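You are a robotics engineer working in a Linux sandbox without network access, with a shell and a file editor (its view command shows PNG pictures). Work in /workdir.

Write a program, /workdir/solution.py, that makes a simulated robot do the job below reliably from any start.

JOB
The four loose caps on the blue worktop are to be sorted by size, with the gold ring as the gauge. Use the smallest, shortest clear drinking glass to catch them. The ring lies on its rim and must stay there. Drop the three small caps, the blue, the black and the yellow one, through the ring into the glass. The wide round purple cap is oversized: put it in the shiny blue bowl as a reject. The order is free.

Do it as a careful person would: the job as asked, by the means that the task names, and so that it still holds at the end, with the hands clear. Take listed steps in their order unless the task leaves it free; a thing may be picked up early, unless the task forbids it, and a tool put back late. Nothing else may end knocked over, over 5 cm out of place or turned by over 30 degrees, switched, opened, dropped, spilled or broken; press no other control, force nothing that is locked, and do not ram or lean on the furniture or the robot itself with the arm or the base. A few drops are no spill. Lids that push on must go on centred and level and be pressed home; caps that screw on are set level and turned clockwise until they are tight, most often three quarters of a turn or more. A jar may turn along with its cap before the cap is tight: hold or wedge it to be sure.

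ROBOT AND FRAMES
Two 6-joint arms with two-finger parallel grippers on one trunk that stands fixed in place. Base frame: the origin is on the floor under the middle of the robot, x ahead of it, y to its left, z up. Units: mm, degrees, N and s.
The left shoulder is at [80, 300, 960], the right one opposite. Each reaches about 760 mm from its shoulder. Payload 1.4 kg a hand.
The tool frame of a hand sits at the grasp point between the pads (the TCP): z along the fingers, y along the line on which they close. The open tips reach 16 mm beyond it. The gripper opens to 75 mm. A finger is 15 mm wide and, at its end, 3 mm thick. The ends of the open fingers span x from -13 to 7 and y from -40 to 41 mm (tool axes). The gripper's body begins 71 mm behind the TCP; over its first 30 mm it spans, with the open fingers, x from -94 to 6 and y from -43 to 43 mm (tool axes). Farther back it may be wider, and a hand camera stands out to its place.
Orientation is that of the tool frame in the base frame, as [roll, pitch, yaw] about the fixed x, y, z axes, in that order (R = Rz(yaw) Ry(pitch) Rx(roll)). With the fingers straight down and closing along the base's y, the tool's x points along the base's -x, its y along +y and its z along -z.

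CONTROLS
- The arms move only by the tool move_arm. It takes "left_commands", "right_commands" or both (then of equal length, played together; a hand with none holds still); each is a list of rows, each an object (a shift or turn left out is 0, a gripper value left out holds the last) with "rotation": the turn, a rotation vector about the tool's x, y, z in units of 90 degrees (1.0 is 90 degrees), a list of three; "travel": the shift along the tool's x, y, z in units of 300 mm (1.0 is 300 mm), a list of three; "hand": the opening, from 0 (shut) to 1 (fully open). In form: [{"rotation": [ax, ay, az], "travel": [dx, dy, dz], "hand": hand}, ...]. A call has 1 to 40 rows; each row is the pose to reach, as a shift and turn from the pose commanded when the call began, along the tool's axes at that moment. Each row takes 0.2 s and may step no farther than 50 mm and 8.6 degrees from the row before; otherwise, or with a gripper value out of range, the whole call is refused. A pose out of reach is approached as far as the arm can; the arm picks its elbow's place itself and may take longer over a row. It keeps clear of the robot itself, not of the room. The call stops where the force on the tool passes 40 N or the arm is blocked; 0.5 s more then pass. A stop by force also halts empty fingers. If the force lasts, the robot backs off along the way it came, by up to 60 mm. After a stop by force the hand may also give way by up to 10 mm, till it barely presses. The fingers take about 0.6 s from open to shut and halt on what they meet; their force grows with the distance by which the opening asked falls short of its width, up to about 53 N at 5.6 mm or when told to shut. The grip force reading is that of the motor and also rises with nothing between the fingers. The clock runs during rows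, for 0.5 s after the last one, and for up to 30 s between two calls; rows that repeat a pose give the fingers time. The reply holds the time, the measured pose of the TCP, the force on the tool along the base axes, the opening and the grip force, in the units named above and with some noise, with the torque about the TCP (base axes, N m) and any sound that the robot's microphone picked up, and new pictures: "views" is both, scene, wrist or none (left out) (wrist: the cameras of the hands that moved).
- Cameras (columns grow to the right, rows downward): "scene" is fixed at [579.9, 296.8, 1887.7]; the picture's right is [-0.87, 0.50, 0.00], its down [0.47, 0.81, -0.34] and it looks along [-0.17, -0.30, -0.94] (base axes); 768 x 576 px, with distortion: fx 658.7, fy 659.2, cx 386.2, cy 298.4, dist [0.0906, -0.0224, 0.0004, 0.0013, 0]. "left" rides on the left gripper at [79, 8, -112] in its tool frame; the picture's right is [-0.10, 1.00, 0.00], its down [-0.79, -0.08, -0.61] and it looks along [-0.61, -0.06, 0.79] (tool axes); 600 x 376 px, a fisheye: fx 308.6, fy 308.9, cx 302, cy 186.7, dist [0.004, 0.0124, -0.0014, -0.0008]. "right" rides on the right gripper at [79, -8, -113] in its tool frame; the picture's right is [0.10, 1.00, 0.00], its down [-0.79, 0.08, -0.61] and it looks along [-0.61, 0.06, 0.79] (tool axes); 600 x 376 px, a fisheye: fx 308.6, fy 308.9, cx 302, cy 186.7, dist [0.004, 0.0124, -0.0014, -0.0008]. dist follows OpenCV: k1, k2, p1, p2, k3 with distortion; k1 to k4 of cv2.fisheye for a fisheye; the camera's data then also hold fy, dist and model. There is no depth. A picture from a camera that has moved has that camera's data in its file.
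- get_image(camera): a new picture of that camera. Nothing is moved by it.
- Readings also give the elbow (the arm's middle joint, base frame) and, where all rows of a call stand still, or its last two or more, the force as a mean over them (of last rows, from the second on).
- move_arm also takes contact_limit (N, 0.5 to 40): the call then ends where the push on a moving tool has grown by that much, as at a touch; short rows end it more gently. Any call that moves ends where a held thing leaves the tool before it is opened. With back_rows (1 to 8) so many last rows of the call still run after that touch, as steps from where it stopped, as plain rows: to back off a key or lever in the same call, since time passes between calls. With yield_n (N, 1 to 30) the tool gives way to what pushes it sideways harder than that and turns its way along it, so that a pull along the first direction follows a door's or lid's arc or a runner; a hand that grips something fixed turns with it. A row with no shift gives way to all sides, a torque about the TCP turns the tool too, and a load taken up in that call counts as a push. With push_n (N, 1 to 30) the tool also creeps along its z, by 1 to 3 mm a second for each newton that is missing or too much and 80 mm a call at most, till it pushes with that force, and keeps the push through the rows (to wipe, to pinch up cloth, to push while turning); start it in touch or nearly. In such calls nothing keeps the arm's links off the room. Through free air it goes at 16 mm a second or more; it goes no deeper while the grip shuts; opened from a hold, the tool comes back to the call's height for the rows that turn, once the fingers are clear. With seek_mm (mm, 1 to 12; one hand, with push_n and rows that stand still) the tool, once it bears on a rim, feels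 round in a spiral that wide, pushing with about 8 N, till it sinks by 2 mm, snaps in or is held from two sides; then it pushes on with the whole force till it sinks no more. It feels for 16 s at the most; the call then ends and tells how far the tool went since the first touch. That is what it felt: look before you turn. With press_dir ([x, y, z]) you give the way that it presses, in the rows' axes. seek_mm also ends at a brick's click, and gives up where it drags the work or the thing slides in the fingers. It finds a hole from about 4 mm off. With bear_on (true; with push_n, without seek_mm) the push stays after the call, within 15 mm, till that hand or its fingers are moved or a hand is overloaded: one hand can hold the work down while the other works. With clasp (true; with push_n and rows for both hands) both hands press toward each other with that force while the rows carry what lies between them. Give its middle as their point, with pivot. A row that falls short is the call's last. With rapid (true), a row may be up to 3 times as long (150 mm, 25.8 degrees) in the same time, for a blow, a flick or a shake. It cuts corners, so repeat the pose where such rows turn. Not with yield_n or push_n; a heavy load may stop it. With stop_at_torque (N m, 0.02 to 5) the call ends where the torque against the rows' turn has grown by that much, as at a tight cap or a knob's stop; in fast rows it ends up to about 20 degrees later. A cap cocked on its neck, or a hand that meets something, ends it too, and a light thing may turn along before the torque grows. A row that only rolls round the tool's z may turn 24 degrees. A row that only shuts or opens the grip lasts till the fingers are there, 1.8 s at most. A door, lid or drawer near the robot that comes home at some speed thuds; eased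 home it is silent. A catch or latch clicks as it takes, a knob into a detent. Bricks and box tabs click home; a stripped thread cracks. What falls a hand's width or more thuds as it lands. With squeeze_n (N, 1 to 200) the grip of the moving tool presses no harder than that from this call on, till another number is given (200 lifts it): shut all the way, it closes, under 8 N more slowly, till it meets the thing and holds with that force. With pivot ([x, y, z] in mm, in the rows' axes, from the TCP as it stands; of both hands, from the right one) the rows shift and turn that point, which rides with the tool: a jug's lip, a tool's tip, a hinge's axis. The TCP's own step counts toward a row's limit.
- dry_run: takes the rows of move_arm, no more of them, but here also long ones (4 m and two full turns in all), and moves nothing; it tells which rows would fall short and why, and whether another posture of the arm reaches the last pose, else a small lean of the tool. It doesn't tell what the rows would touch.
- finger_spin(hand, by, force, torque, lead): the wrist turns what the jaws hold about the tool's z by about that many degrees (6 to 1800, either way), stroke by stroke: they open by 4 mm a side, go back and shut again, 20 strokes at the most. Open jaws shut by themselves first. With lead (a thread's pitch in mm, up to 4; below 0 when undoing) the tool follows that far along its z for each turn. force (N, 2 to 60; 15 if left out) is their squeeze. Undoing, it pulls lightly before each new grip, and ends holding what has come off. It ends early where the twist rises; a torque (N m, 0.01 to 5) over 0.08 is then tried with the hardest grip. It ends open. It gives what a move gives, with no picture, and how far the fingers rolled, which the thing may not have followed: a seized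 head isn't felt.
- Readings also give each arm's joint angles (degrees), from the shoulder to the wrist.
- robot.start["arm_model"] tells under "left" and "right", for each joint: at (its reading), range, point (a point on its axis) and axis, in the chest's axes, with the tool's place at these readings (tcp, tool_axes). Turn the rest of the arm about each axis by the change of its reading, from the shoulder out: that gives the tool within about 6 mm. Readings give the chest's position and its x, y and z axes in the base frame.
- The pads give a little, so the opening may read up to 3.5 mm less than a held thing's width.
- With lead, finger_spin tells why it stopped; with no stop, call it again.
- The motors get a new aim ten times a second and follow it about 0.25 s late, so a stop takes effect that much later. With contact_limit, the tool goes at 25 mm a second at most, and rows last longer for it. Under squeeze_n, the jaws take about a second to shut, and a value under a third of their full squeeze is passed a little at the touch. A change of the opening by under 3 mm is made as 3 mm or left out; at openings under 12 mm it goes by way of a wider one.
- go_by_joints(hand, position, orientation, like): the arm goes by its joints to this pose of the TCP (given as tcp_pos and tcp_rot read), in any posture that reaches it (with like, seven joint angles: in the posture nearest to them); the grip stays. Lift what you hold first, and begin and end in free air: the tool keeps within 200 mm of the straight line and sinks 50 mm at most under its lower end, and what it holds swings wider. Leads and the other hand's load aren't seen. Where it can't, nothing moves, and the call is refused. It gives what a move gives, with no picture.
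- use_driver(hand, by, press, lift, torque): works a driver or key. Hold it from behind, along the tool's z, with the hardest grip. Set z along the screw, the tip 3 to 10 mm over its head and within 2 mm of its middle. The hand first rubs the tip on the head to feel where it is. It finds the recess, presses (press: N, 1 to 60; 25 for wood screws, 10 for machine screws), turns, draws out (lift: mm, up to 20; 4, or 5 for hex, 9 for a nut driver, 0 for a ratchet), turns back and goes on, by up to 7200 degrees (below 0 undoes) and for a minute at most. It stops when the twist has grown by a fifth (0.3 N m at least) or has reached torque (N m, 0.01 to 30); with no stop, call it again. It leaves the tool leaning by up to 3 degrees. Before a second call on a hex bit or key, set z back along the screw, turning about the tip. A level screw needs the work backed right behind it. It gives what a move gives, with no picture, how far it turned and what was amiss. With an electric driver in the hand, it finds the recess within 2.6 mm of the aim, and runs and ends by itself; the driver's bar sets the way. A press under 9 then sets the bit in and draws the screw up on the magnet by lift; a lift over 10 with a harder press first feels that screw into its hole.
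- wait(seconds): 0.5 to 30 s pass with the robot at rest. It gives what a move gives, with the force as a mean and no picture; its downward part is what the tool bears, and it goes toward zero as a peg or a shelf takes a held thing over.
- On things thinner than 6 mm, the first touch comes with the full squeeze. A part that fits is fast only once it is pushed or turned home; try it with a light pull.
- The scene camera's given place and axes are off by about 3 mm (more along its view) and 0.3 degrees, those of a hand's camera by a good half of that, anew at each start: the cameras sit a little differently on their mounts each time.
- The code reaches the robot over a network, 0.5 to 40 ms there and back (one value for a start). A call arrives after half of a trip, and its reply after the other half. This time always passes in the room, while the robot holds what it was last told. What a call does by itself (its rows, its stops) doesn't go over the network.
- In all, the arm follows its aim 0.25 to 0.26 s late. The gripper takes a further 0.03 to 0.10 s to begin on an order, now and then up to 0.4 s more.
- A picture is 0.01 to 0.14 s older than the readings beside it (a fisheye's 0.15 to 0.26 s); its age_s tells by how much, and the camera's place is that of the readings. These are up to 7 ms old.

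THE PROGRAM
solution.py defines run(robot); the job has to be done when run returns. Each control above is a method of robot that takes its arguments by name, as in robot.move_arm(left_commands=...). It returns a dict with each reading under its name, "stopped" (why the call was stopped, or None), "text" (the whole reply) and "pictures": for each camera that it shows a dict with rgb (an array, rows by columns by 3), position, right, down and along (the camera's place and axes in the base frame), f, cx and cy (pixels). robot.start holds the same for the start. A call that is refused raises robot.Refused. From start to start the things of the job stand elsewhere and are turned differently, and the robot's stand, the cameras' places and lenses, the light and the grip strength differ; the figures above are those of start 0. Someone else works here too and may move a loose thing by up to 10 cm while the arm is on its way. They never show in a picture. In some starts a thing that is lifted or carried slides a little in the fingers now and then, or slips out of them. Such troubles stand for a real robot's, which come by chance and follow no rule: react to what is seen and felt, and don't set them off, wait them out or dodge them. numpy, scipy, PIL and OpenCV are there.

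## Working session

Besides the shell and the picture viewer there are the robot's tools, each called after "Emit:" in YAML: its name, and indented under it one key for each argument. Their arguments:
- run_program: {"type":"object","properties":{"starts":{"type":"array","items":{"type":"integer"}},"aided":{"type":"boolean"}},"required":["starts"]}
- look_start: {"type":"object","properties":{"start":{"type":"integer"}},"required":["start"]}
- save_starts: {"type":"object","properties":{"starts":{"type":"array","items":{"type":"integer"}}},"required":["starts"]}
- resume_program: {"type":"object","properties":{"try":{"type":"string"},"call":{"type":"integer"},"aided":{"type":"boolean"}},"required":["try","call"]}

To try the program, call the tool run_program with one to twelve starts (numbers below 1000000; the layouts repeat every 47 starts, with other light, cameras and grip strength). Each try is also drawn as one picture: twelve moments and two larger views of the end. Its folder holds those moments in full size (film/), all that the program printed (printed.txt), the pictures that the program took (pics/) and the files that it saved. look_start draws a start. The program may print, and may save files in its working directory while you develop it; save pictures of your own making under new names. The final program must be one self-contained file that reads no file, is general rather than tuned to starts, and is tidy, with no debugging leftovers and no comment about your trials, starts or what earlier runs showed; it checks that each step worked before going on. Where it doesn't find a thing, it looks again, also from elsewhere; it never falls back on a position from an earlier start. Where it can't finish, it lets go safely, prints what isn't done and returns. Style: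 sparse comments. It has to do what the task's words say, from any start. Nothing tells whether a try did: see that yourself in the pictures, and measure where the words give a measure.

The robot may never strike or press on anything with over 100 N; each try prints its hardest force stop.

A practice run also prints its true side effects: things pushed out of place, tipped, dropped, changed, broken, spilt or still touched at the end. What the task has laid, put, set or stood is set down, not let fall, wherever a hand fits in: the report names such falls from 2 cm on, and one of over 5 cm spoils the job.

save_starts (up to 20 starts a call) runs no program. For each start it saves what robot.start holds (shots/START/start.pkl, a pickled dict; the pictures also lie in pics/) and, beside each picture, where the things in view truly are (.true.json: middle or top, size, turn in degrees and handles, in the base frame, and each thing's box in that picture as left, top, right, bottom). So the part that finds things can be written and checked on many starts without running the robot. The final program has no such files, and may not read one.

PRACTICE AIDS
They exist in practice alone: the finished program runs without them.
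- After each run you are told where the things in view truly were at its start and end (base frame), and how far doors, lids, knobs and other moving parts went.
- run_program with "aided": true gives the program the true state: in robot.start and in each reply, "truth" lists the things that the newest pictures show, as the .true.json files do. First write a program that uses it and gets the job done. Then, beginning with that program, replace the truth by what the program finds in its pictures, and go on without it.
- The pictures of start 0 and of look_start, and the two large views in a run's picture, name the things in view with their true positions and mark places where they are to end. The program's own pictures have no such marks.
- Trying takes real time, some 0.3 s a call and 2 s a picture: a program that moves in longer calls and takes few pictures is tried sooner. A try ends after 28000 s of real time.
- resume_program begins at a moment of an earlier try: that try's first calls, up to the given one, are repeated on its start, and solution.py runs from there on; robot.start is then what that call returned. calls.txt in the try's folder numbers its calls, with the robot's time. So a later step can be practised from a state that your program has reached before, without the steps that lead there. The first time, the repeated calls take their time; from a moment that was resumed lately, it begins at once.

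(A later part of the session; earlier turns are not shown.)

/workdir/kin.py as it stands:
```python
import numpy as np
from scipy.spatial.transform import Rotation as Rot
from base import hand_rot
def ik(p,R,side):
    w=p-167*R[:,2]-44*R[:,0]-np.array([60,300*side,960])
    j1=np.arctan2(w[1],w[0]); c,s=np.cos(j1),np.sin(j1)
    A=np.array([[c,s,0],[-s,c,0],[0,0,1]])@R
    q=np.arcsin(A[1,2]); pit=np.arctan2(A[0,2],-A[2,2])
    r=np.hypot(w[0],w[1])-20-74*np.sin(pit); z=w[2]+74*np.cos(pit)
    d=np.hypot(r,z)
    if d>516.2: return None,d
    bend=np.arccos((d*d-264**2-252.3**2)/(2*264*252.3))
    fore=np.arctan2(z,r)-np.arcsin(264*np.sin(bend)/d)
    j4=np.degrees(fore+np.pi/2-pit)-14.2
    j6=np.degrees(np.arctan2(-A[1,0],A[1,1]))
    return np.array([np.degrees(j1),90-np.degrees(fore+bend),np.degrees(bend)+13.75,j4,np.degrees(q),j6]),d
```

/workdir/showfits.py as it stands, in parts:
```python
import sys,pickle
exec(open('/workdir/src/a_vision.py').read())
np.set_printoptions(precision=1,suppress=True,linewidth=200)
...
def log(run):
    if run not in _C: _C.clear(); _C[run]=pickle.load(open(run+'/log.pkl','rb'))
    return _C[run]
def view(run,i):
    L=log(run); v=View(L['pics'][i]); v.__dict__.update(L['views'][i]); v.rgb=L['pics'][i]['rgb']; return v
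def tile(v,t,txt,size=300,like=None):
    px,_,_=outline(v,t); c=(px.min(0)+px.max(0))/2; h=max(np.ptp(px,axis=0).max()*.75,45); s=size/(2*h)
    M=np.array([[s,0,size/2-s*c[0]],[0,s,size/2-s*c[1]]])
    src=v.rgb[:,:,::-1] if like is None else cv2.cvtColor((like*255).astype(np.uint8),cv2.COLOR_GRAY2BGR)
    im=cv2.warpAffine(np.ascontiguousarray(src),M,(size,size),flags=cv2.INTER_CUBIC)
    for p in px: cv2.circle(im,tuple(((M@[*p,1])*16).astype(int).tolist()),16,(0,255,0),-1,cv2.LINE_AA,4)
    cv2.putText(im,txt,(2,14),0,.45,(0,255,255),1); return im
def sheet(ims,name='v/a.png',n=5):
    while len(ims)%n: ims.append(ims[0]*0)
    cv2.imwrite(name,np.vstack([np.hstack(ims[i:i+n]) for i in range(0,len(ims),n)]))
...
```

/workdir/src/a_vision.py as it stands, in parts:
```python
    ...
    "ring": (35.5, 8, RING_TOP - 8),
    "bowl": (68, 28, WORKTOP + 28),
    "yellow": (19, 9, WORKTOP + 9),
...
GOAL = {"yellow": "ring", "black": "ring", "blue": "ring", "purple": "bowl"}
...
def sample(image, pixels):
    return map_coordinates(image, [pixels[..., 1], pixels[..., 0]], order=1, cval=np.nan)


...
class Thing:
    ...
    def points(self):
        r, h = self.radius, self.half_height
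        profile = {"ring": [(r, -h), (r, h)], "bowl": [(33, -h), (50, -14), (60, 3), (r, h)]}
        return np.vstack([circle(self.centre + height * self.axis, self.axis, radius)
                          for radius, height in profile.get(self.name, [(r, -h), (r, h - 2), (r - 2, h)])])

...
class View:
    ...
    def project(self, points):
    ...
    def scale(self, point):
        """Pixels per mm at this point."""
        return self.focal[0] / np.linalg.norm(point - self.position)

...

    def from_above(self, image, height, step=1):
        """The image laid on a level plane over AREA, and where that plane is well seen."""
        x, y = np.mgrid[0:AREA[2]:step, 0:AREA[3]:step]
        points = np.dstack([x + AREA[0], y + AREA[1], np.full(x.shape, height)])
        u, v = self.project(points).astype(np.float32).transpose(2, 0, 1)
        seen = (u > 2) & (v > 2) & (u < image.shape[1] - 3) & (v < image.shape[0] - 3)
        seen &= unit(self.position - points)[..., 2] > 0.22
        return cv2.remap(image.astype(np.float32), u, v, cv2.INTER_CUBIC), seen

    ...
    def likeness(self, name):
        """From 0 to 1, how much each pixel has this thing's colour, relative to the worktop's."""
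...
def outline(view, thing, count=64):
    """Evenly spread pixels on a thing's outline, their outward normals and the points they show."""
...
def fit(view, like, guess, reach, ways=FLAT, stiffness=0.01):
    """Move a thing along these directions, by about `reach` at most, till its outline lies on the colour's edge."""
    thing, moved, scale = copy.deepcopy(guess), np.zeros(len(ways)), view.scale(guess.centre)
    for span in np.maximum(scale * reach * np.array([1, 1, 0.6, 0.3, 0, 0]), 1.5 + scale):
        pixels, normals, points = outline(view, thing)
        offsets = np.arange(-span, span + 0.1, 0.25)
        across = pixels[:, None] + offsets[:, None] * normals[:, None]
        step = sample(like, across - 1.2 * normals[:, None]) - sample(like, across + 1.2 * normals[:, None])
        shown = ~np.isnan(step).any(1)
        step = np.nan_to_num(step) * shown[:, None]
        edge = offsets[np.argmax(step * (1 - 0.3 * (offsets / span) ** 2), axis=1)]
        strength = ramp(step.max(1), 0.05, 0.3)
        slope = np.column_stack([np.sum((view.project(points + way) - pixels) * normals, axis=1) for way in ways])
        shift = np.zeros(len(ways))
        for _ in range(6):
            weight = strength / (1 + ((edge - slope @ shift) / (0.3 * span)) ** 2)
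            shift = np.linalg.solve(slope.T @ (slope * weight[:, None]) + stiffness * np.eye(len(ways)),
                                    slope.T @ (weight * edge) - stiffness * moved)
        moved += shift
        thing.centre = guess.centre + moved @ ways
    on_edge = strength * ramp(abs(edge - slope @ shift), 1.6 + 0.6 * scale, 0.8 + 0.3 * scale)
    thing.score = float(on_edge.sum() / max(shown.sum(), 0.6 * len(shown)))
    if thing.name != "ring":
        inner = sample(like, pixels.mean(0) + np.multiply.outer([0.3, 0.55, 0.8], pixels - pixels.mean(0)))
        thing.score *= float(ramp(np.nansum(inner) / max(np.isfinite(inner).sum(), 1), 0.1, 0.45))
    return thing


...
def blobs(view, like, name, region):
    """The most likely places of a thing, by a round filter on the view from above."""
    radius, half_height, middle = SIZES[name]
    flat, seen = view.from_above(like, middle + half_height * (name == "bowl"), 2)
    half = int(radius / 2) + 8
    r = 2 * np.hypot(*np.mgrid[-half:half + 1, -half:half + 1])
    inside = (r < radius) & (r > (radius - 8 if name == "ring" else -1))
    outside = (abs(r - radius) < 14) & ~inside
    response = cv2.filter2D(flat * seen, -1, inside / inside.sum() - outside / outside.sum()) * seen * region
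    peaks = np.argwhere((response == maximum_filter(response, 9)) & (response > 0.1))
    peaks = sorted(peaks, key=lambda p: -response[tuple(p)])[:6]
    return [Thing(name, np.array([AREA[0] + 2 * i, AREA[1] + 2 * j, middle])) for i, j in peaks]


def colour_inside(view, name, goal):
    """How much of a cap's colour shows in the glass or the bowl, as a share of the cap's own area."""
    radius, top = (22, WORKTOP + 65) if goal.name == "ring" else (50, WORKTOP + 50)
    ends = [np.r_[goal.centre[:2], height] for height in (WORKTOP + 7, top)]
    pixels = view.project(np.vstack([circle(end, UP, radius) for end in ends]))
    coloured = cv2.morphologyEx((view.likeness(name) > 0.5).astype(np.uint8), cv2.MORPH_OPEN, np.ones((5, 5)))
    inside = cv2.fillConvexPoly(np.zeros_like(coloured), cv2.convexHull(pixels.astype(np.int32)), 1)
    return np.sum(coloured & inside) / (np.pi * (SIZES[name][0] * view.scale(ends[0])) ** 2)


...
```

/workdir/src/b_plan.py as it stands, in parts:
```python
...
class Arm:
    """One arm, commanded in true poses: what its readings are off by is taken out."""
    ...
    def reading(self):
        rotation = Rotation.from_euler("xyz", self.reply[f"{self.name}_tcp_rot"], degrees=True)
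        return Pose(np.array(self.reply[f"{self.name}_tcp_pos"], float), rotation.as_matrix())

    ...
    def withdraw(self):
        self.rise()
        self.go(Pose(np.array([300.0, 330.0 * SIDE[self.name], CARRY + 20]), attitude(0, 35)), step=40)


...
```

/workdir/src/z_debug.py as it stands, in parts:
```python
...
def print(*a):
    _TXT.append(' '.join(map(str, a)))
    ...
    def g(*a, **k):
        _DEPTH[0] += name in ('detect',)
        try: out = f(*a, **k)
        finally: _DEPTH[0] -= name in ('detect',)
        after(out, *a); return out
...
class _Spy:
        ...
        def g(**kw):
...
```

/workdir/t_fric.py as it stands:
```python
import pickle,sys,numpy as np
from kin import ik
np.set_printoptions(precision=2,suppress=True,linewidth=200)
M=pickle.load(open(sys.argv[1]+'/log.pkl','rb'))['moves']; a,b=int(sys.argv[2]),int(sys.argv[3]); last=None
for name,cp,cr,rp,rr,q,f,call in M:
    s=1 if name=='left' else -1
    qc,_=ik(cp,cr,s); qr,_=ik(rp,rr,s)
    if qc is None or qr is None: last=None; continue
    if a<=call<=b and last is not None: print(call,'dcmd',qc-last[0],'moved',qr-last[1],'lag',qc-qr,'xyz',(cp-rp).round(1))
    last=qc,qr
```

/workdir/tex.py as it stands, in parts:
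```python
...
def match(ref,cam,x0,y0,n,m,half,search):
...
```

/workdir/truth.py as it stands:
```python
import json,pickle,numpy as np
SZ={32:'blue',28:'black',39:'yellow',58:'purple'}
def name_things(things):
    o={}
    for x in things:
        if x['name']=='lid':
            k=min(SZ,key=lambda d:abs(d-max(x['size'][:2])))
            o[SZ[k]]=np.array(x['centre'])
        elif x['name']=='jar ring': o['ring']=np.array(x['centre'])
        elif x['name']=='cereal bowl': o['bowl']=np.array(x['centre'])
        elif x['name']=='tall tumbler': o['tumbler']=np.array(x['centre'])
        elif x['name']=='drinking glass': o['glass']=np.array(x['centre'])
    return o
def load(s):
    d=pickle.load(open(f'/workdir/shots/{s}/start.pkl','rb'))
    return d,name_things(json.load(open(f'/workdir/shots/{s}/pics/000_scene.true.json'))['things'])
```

```bash
cd /workdir && cat > summ.py <<'E'
import sys,re,glob,numpy as np,collections
np.set_printoptions(precision=2,suppress=True,linewidth=200)
S=collections.defaultdict(list); vec=lambda s:np.array(list(map(float,s.split())))
for f in sorted(sum((glob.glob(f'runs/{a}*/log.txt') for a in sys.argv[1:]),[])):
    run=f.split('/')[1]; T=open(f).read().split('\n'); notes=[]; fish=False; held=False; ns=0
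    for i,l in enumerate(T):
        if m:=re.match(r'pic (\d+) call (\d+) (\w+)',l):
            pic=m[1]; fish=m[3]!='scene'
            if fish:
                if 'NOT LOC' in l: notes.append(f'p{pic} unlocated@{l.split("tilt ")[1][:2]}')
                else: S['n'].append(int(re.search(r'n=(\d+)',l)[1]))
                held=False
        elif m:=re.match(r'  detect (\w+) \[(.*?)\] s=([\d.]+)( LYING \[.*?\])? ?(\[(.*?)\])?',l):
            S[('wrist ' if fish else 'scene ')+m[1]].append(float(m[3]))
            if m[4] or (m[6] and np.linalg.norm(vec(m[6]))>3): notes.append(f'p{pic}{"w" if fish else "s"} {m[1]} moved {m[6] and vec(m[6]).round()} {m[4] or ""} s{m[3]}')
        elif m:=re.match(r'  detect (\w+) NONE',l): notes.append(f'p{pic}{"w" if fish else "s"} no {m[1]}')
        elif m:=re.match(r'  fit (\w+) \[(.*?)\] s=([\d.]+)',l):
            k=('held ' if held else 'fit ')+m[1]; S[k].append(float(m[3])); d=vec(m[2])
            if np.linalg.norm(d)>3: notes.append(f'p{pic} {k} {d.round(1)} s{m[3]}')
            held=m[1] in('ring','bowl')
        elif m:=re.match(r'  inside (\w+) ([\d.]+)',l): S['inside '+m[1]].append(float(m[2]))
        elif m:=re.match(r'  settled \[(.*?)\]',l):
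            if 'settled' not in T[i+1]: d=vec(m[1]); S['settle xy'].append(np.hypot(*d[:2])); S['settle z'].append(d[2])
        elif l.startswith(('Trouble','Not done','Traceback')): notes.append(l[:90])
        elif l.startswith('   <') and not re.search(r"\['heard: thud'\]",l): notes.append(l[3:130])
    if notes: print(run,'; '.join(notes))
print(' | '.join(f'{k} {np.percentile(v,[0,50,100])}'.replace('  ',' ') for k,v in sorted(S.items())))
E
python3 summ.py 009
```

```text
009_start12 p21w bowl moved [-3.  2.  0.]  s0.43; p24s bowl moved [ 3. -1.  0.]  s0.87
009_start21 p4 held yellow [-1.4 -0.8 -3.3] s0.35; p16 held blue [1.2 0.7 2.8] s0.46
009_start4 p21w bowl moved [3. 2. 0.]  s0.55; p22 held purple [ 2.6 -0.7 -1.6] s0.53; p24s bowl moved [-3. -2.  0.]  s0.67
009_start45 p21w bowl moved [2. 3. 0.]  s0.50; p24s bowl moved [-2. -3.  0.]  s0.68
009_start7 p21w bowl moved [2. 3. 0.]  s0.52; p22 held purple [0.2 0.  5.2] s0.73
fit black [0.84 0.9 0.95] | fit blue [1. 1. 1.] | fit bowl [0.35 0.52 0.66] | fit purple [0.99 1.  1. ] | fit ring [0.71 0.89 0.97] | fit yellow [0.97 0.98 0.99] | held black [0.39 0.51 0.64] | held blue [0.35 0.48 0.75] | held purple [0.53 0.74 0.95] | held yellow [0.35 0.49 0.54] | inside black [0.91 1.1 1.37] | inside blue [0.22 0.4 1.04] | inside purple [0.93 1.39 1.63] | inside yellow [0.73 0.93 0.99] | n [ 121.  581.5 1097. ] | scene black [0.93 0.99 1. ] | scene blue [1. 1. 1.] | scene bowl [0.59 0.68 0.87] | scene purple [0.98 1.  1. ] | scene ring [0.96 0.99 1. ] | scene yellow [0.99 1.  1. ] | settle xy [0.1 0.64 2.11] | settle z [-2.  0.25 6.3 ] | wrist black [0.92 0.95 0.97] | wrist blue [1. 1. 1.] | wrist bowl [0.43 0.51 0.57] | wrist purple [1. 1. 1.] | wrist ring [0.72 0.92 0.96] | wrist yellow [1. 1. 1.]
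```

```bash
cd /workdir && cat > t_bowl.py <<'E'
from showfits import *
import glob
D=[]; ims=[]
for run in sorted(glob.glob('runs/009*')):
    L=log(run); off=np.mean([l['out']-L['views'][0]['truth'][l['name']] for l in L['fits'] if l['pic']==0 and l['name'] in ('purple','blue')],0); off[2]=0
    c=np.array(L['views'][0]['truth']['bowl'])+off
    wr=[i for i in L['views'] if L['pics'][i].get('model')=='fisheye']
    for i in (0,wr[-5],wr[-3],wr[-2],wr[-1]):
        v=view(run,i); t=Thing('bowl',c.copy()); like=v.likeness('bowl')
        px,nm,pts=outline(v,t); o=np.arange(-10,10.1,.25); ac=px[:,None]+o[:,None]*nm[:,None]
        step=sample(like,ac-1.2*nm[:,None])-sample(like,ac+1.2*nm[:,None]); ok=~np.isnan(step).any(1); step=np.nan_to_num(step); ok&=step.max(1)>.25
        for p,e,k in zip(pts,o[step.argmax(1)],ok):
            if k: D.append((v.fisheye,p[2]-942,e/v.scale(p)))
        if len(ims)<12 and i!=wr[-5] and run[-2:] in('t4','12','45'): ims.append(tile(v,t,f'{run[5:]} {i}',300)); 
D=np.array(D)
for f in (0,1):
    for a,b in ((-29,-27),(-27,-20),(-20,-13),(-13,-5),(-5,4),(4,15),(15,27),(27,29)):
        m=(D[:,0]==f)&(D[:,1]>a)&(D[:,1]<=b)
        if m.sum()>3: print(f,a,b,m.sum(),np.percentile(D[m,2],[10,50,90]))
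sheet(ims,n=4)
E
python3 t_bowl.py; grep -B3 -A1 'settled.* [3-9]\.[0-9]\] call' runs/009*/log.txt | grep -A1 'settled.* [3-9]\.[0-9]\] call' | cut -c6-90 | head -20
```

```text
009_start12/log.txt:  settled [0.5 0.1 3.5] call 13
009_start12/log.txt-  settled [0.2 0.1 0.5] call 15

009_start21/log.txt:  settled [-0.2 -0.9  6.3] call 88
009_start21/log.txt-      TRUE blue [539.0, -40.0, 955.0] 89

009_start21/log.txt:  settled [ 0.3 -0.2  8.8] call 115
009_start21/log.txt-  settled [ 0.1 -0.2 -1.1] call 118

009_start37/log.txt:  settled [ 1.1 -0.2  3.1] call 13
009_start37/log.txt-  settled [ 0.1  0.  -0.2] call 15

009_start6/log.txt:  settled [0.3 0.5 3.1] call 38
009_start6/log.txt-  settled [-0.1 -0.2  2.1] call 39

009_start6/log.txt:  settled [0.9 0.1 3.3] call 103
009_start6/log.txt:  settled [ 1.2 -1.1  3.5] call 109
009_start6/log.txt-      TRUE purple [648.0, 136.0, 940.0] 0

009_start7/log.txt:  settled [-0.9 -0.6  3.1] call 13Traceback (most recent call last):
  File "/workdir/t_bowl.py", line 6, in <module>
    c=np.array(L['views'][0]['truth']['bowl'])+off
               ~~~~~~~~~~~~~~~~~~~~~~^^^^^^^^
KeyError: 'bowl'
```

View /workdir/v/a.png

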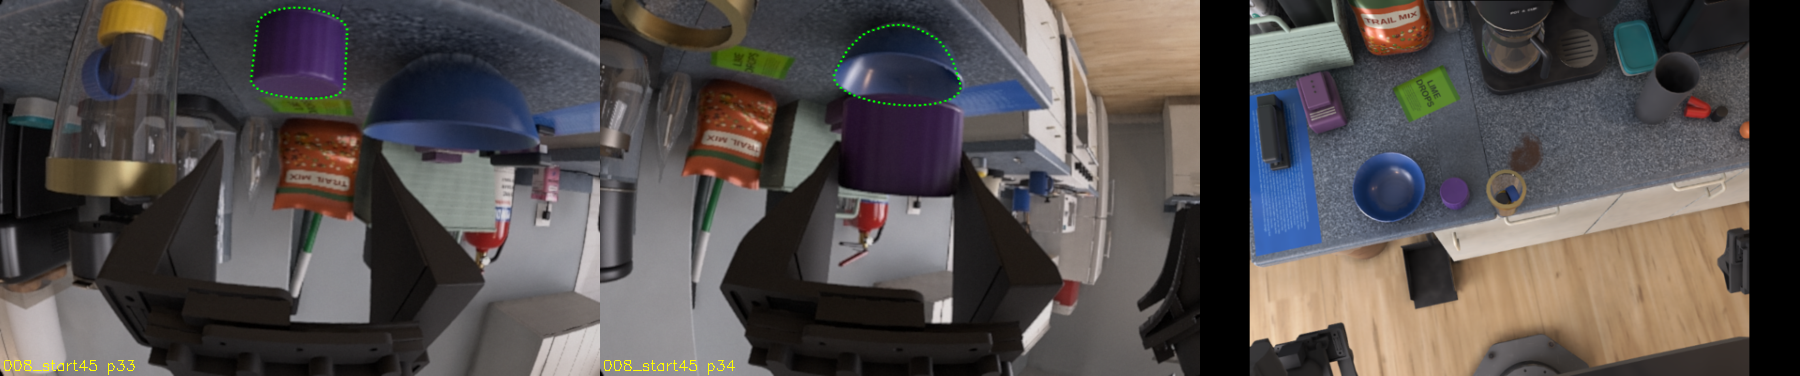

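```bash
cd /workdir && sed -i "s/c=np.array(L\['views'\]\[0\]\['truth'\]\['bowl'\])+off/c=np.array(next(w['truth']['bowl'] for w in L['views'].values() if 'bowl' in w['truth']))+off/" t_bowl.py && python3 t_bowl.py; python3 t_fric.py runs/009_start21 80 89
```

```text
0 -5 4 53 [-1.8  1.2  3.2]
0 15 27 7 [1.1 2.9 4.5]
0 27 29 444 [-1.3  1.6  3.4]
1 -29 -27 20 [-3.5 -2.9 -1.1]
1 -27 -20 5 [-2.3 -1.8 -1.2]
1 -20 -13 241 [-3.8 -0.7  1.7]
1 -13 -5 37 [-6.3 -2.3  1.7]
1 -5 4 186 [-4.7 -1.1  0.7]
1 4 15 100 [-3.2  0.2  2.1]
1 15 27 109 [0.2 1.8 2.8]
1 27 29 828 [-0.6  1.   2.5]
80 dcmd [-0.17 -2.8   7.16 -3.78  0.96 -0.82] moved [-0.1  -3.28  5.26 -2.44  0.75 -0.85] lag [-0.05  0.4   1.28 -1.13  0.02 -0.17] xyz [ 2.1  0.8 -9.3]
82 dcmd [-0.16  1.98  0.11 -1.47  0.15 -0.13] moved [-0.04  1.61  1.47 -2.38 -0.06 -0.29] lag [-0.17  0.77 -0.08 -0.22  0.23 -0.01] xyz [ 2.4  0.3 -6. ]
83 dcmd [-0.11  0.69  0.12 -0.9   0.2   0.15] moved [-0.08  1.08 -0.11 -0.06  0.23  0.09] lag [-0.19  0.38  0.16 -1.06  0.2   0.05] xyz [ 4.1  0.7 -1.9]
84 dcmd [-0.03 -0.4   0.23 -0.83 -0.02  0.06] moved [ 0.04  0.12 -0.01 -1.12 -0.12  0.  ] lag [-0.26 -0.14  0.4  -0.77  0.3   0.1 ] xyz [ 2.2 -0.8  0.6]
85 dcmd [-0.07 -0.6   0.56  0.05  0.1   0.06] moved [-0.01 -0.    0.06  0.04  0.    0.01] lag [-0.33 -0.74  0.9  -0.76  0.4   0.15] xyz [ 0.5 -2.1  2.7]
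86 dcmd [-0.06 -0.57  0.39  0.09  0.1   0.05] moved [-0.12 -0.78  1.88 -0.89  0.21  0.02] lag [-0.27 -0.54 -0.59  0.23  0.29  0.17] xyz [ 0.6 -1.9  8.3]
87 dcmd [ 0.06  0.41 -2.19  1.49 -0.11  0.03] moved [-0.07  0.02 -2.59  1.57 -0.02  0.01] lag [-0.15 -0.15 -0.19  0.15  0.2   0.19] xyz [ 0.1 -1.1  2.2]
88 dcmd [ 0.12  0.26  0.79 -0.34 -0.1   0.02] moved [ 0.01  0.14  0.07  0.2   0.   -0.06] lag [-0.05 -0.03  0.53 -0.39  0.1   0.28] xyz [ 0.3 -0.2 -2.4]
89 dcmd [0. 0. 0. 0. 0. 0.] moved [ 0.05 -0.14  0.3  -0.27 -0.06  0.03] lag [-0.1   0.11  0.23 -0.12  0.16  0.25] xyz [ 0.4 -0.5 -2.3]
```

View /workdir/v/a.png

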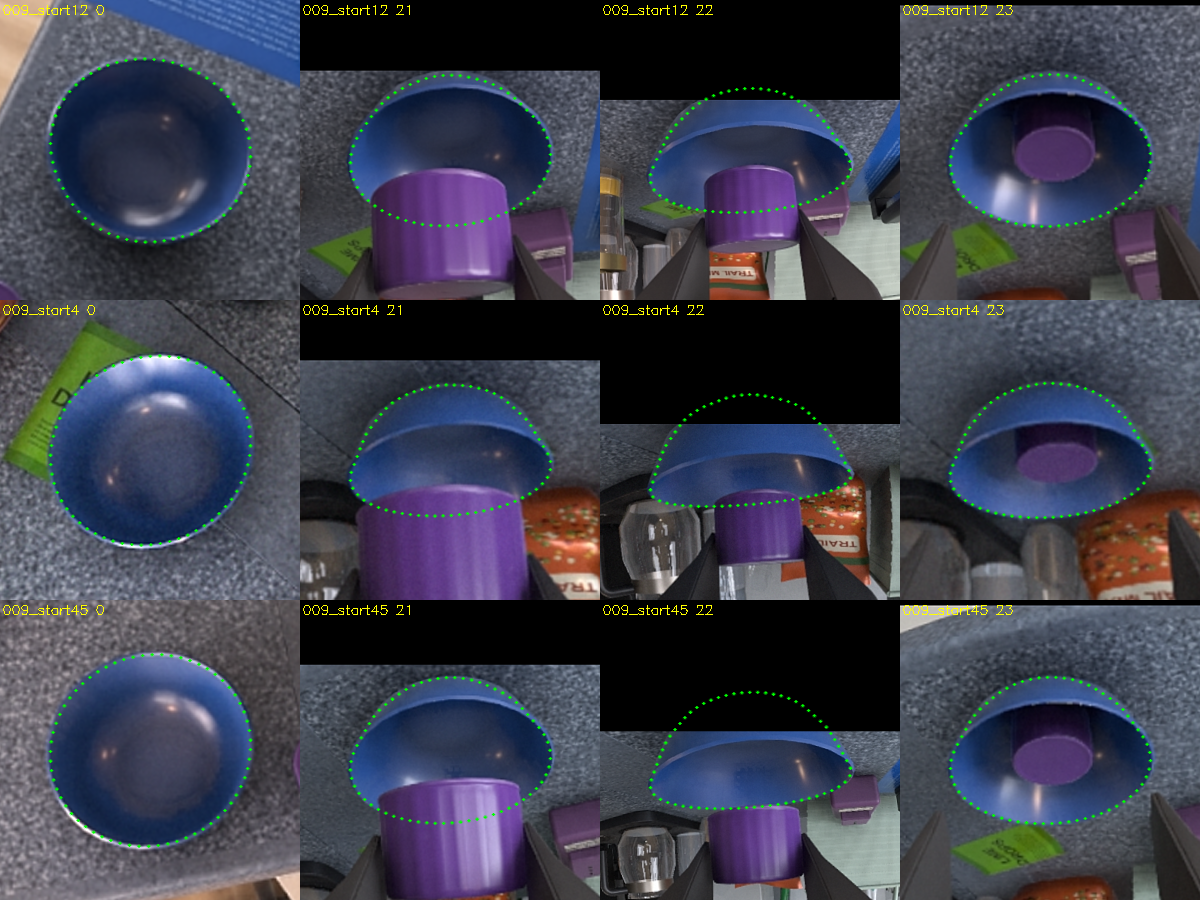

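```bash
cd /workdir && python3 - <<'E'
s=open('src/a_vision.py').read()
s=s.replace('"bowl": (68, 28,','"bowl": (69.5, 28,').replace("[(33, -h), (50, -14), (60, 3), (r, h)]","[(30, -h), (48.5, -14), (59, 3), (r, h)]")
s=s.replace('''    def from_above(self''','''    def without(self, thing):
        """This view with a thing blanked out."""
        view = copy.copy(self)
        hull = cv2.convexHull(self.project(thing.points()).astype(np.int32))
        hidden = cv2.fillConvexPoly(np.zeros(self.log.shape[:2], np.uint8), hull, 1)
        view.log = np.where(cv2.dilate(hidden, np.ones((7, 7)))[..., None], np.nan, self.log)
        return view

    def from_above(self''')
s=s.replace('''    if thing.name != "ring":
        inner''','''    if thing.name in GOAL:
        inner''')
s=s.replace('flat, seen = view.from_above(like, middle +','flat, seen = view.from_above(np.nan_to_num(like), middle +')
s=s.replace("(view.likeness(name) > 0.5).astype","(view.likeness(name) > (0.3 if name == \"blue\" else 0.6)).astype")
open('src/a_vision.py','w').write(s)
E
cat > t_in.py <<'E'
from showfits import *
import glob
np.set_printoptions(precision=2)
R={}
for run in sorted(glob.glob('runs/009*')+glob.glob('runs/008_start[39]*')):
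    L=log(run); ins=[l for l in L['fits'] if l['kind']=='inside']; done=[]
    for l in ins:
        v=view(run,l['pic']); g=Thing(l['name'],l['out'])
        if g.name!='ring': continue
        k=len(done); done.append(1)
        for j,n in enumerate(('yellow','black','blue')): R.setdefault((n,j<=k),[]).append(colour_inside(v,n,g))
    fits=L['fits']
    for a,b in zip(fits,fits[1:]):
        if a['kind']=='fit' and a['name'] in ('bowl','ring'):
            v=view(run,a['pic']).without(Thing(b['name'],b['guess'],b['axis']))
            t=fit(v,v.likeness(a['name']),Thing(a['name'],a['guess']),8,np.eye(3),30 if v.located else 2); R.setdefault((a['name'],'near'),[]).append(t.score)
for k,v in sorted(R.items(),key=str): print(k,np.percentile(v,[0,10,50,90,100]))
E
python3 t_in.py; python3 t_scene.py | tail -7 | head -2
```

```text
('black', False) [0.   0.   0.02 0.15 0.2 ]
('black', True) [0.01 0.07 0.85 1.26 1.49]
('blue', False) [0. 0. 0. 0. 0.]
('blue', True) [0.34 0.42 0.63 1.09 1.22]
('bowl', 'near') [0.55 0.57 0.62 0.78 0.8 ]
('ring', 'near') [0.71 0.76 0.89 0.95 0.97]
('yellow', True) [0.14 0.19 0.39 0.89 0.97]
ring true [0.78 0.92 1.  ] false [0.19 0.39 0.46] around [0.65 0.69 0.81]
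bowl true [0.7  0.76 0.88] false [0.13 0.23 0.28] around [0.64 0.67 0.94]
```

```bash
cd /workdir && cat src/a_vision.py src/b_plan.py > solution.py && cat >> solution.py <<'E'

def run(robot):
    np.set_printoptions(precision=1, suppress=True)
    arm = Arm(robot, "right"); arm.withdraw()
    park = arm.command
    print("parked", arm.reading.position - park.position)
    def raw(shift, n):
        R = park.rotation
        r = robot.move_arm(right_commands=[{"travel": (R.T @ shift * (i + 1) / n / 300).tolist()} for i in range(n)])
        arm.reply = r
        print(arm.reading.position - park.position, [l[:150] for l in r["text"].split("\n") if "reach" in l])
    raw(np.array([0, 0, 400.]), 14); raw(np.array([0, 0, -200.]), 8)
    t = arm.reply["clock"]
    arm.reply = robot.go_by_joints(hand="right", position=park.position.tolist(), orientation=Rotation.from_matrix(park.rotation).as_euler("xyz", True).tolist(), like=arm.reply["right_joint angles"])
    print("by joints", arm.reading.position - park.position, arm.reply["clock"] - t, arm.reply["right_joint angles"])
    for i in range(2):
        raw(np.array([0, 0, -60.]), 4); raw(np.array([0, 0, 60.]), 4)
        t = arm.reply["clock"]
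        arm.reply = robot.go_by_joints(hand="right", position=park.position.tolist(), orientation=Rotation.from_matrix(park.rotation).as_euler("xyz", True).tolist(), like=arm.reply["right_joint angles"])
        print("by joints", arm.reading.position - park.position, arm.reply["clock"] - t, arm.reply["stopped"])
E
```

```text
(no output)
```

Emit:
run_program:
  starts: [1]
  aided: true

```text
start 1: the program ran to its end; ended at 16 s after 11 calls; force stops 0; side effects: none; picture: runs/010_start1/film.png
truly, at the start (base frame, mm): lid middle [640.0, -140.0, 923.0], turned -180.0 degrees; glass top [573.0, -30.0, 921.0], turned -32.0 degrees; lid middle [560.0, -150.0, 923.0], turned -180.0 degrees; lid middle [590.0, -220.0, 923.0], turned -180.0 degrees; lid middle [550.0, 90.0, 934.0], turned -180.0 degrees; breakfast bowl top [636.0, 213.0, 920.0], turned 95.0 degrees; jar ring middle [573.0, -30.0, 1012.0], turned -32.0 degrees; cereal bowl middle [636.0, 213.0, 942.0], turned 95.0 degrees; jar gripper middle [620.0, -452.0, 927.0], turned -120.0 degrees; tall tumbler middle [650.0, -350.0, 994.0], turned -180.0 degrees; blue leaflet middle [680.0, 428.0, 914.0], its own corners [[850.0, 491.0, 914.0], [510.0, 490.0, 914.0], [510.0, 366.0, 914.0], [850.0, 366.0, 914.0]], 100% lying open; drinking glass middle [573.0, -30.0, 959.0], turned -32.0 degrees; cross screwdriver middle [550.0, -610.0, 929.0], turned -96.0 degrees; stapler arm middle [736.0, 425.0, 957.0], turned to -0.0 degrees (shut 0.0, open 6.0); narrow drawer middle [713.0, -461.0, 764.0], slid to 0.0 (shut 0.0, open 354.0); snack box middle [780.0, -342.0, 934.0], turned 180.0 degrees
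truly, at the end (base frame, mm): lid middle [640.0, -140.0, 923.0], turned -180.0 degrees; glass top [573.0, -30.0, 921.0], turned -32.0 degrees; lid middle [560.0, -150.0, 923.0], turned -180.0 degrees; lid middle [590.0, -220.0, 923.0], turned -180.0 degrees; lid middle [550.0, 90.0, 934.0], turned -180.0 degrees; breakfast bowl top [636.0, 213.0, 920.0], turned 95.0 degrees; jar ring middle [573.0, -30.0, 1012.0], turned -32.0 degrees; cereal bowl middle [636.0, 213.0, 942.0], turned 95.0 degrees; blue leaflet middle [680.0, 428.0, 914.0], its own corners [[850.0, 491.0, 914.0], [510.0, 490.0, 914.0], [510.0, 366.0, 914.0], [850.0, 366.0, 914.0]], 100% lying open; tall tumbler middle [650.0, -350.0, 994.0], turned -180.0 degrees; stapler arm middle [736.0, 425.0, 957.0], turned to -0.0 degrees (shut 0.0, open 6.0); drinking glass middle [573.0, -30.0, 959.0], turned -32.0 degrees; jar gripper middle [620.0, -452.0, 927.0], turned -120.0 degrees; stapler middle [750.0, 425.0, 935.0], turned -90.0 degrees; cross screwdriver middle [550.0, -610.0, 929.0], turned -96.0 degrees; tool battery middle [795.0, 322.0, 943.0], turned -172.0 degrees
truly, parts that move: stapler arm turns from 0 (shut) to 6 (open) degrees: -0 at the start, -0 to -0 on the way, -0 at the end; narrow drawer slides from 0 (shut) to 354 (open) mm: 0 at the start, 0 to 0 on the way, 0 at the end
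parked [-0.1  0.3  0.2]
[ 0.8 -0.5 83.2] ['right hand out of reach, approached as far as the arm can: row 4 (row 4: joint 4 at its end (1 is at the shoulder); short by 28.0 mm and 0.0 degrees)']
[   1.2   -1.8 -111.7] []
by joints [-1.1  0.2 -1.9] 1.0 [-9.3, -23.5, 0.0, 100.5, 68.4, 84.8, -7.7]
[ -1.5  -0.8 -58.1] []
[-1.2  0.1 -1.8] []
by joints [-0.3 -0.2 -1.3] 0.7000000000000011 None
[  0.   -0.4 -59.7] []
[ 1.2 -0.2 -2.8] []
by joints [-0.2 -0.1 -1.7] 0.6999999999999993 None
```

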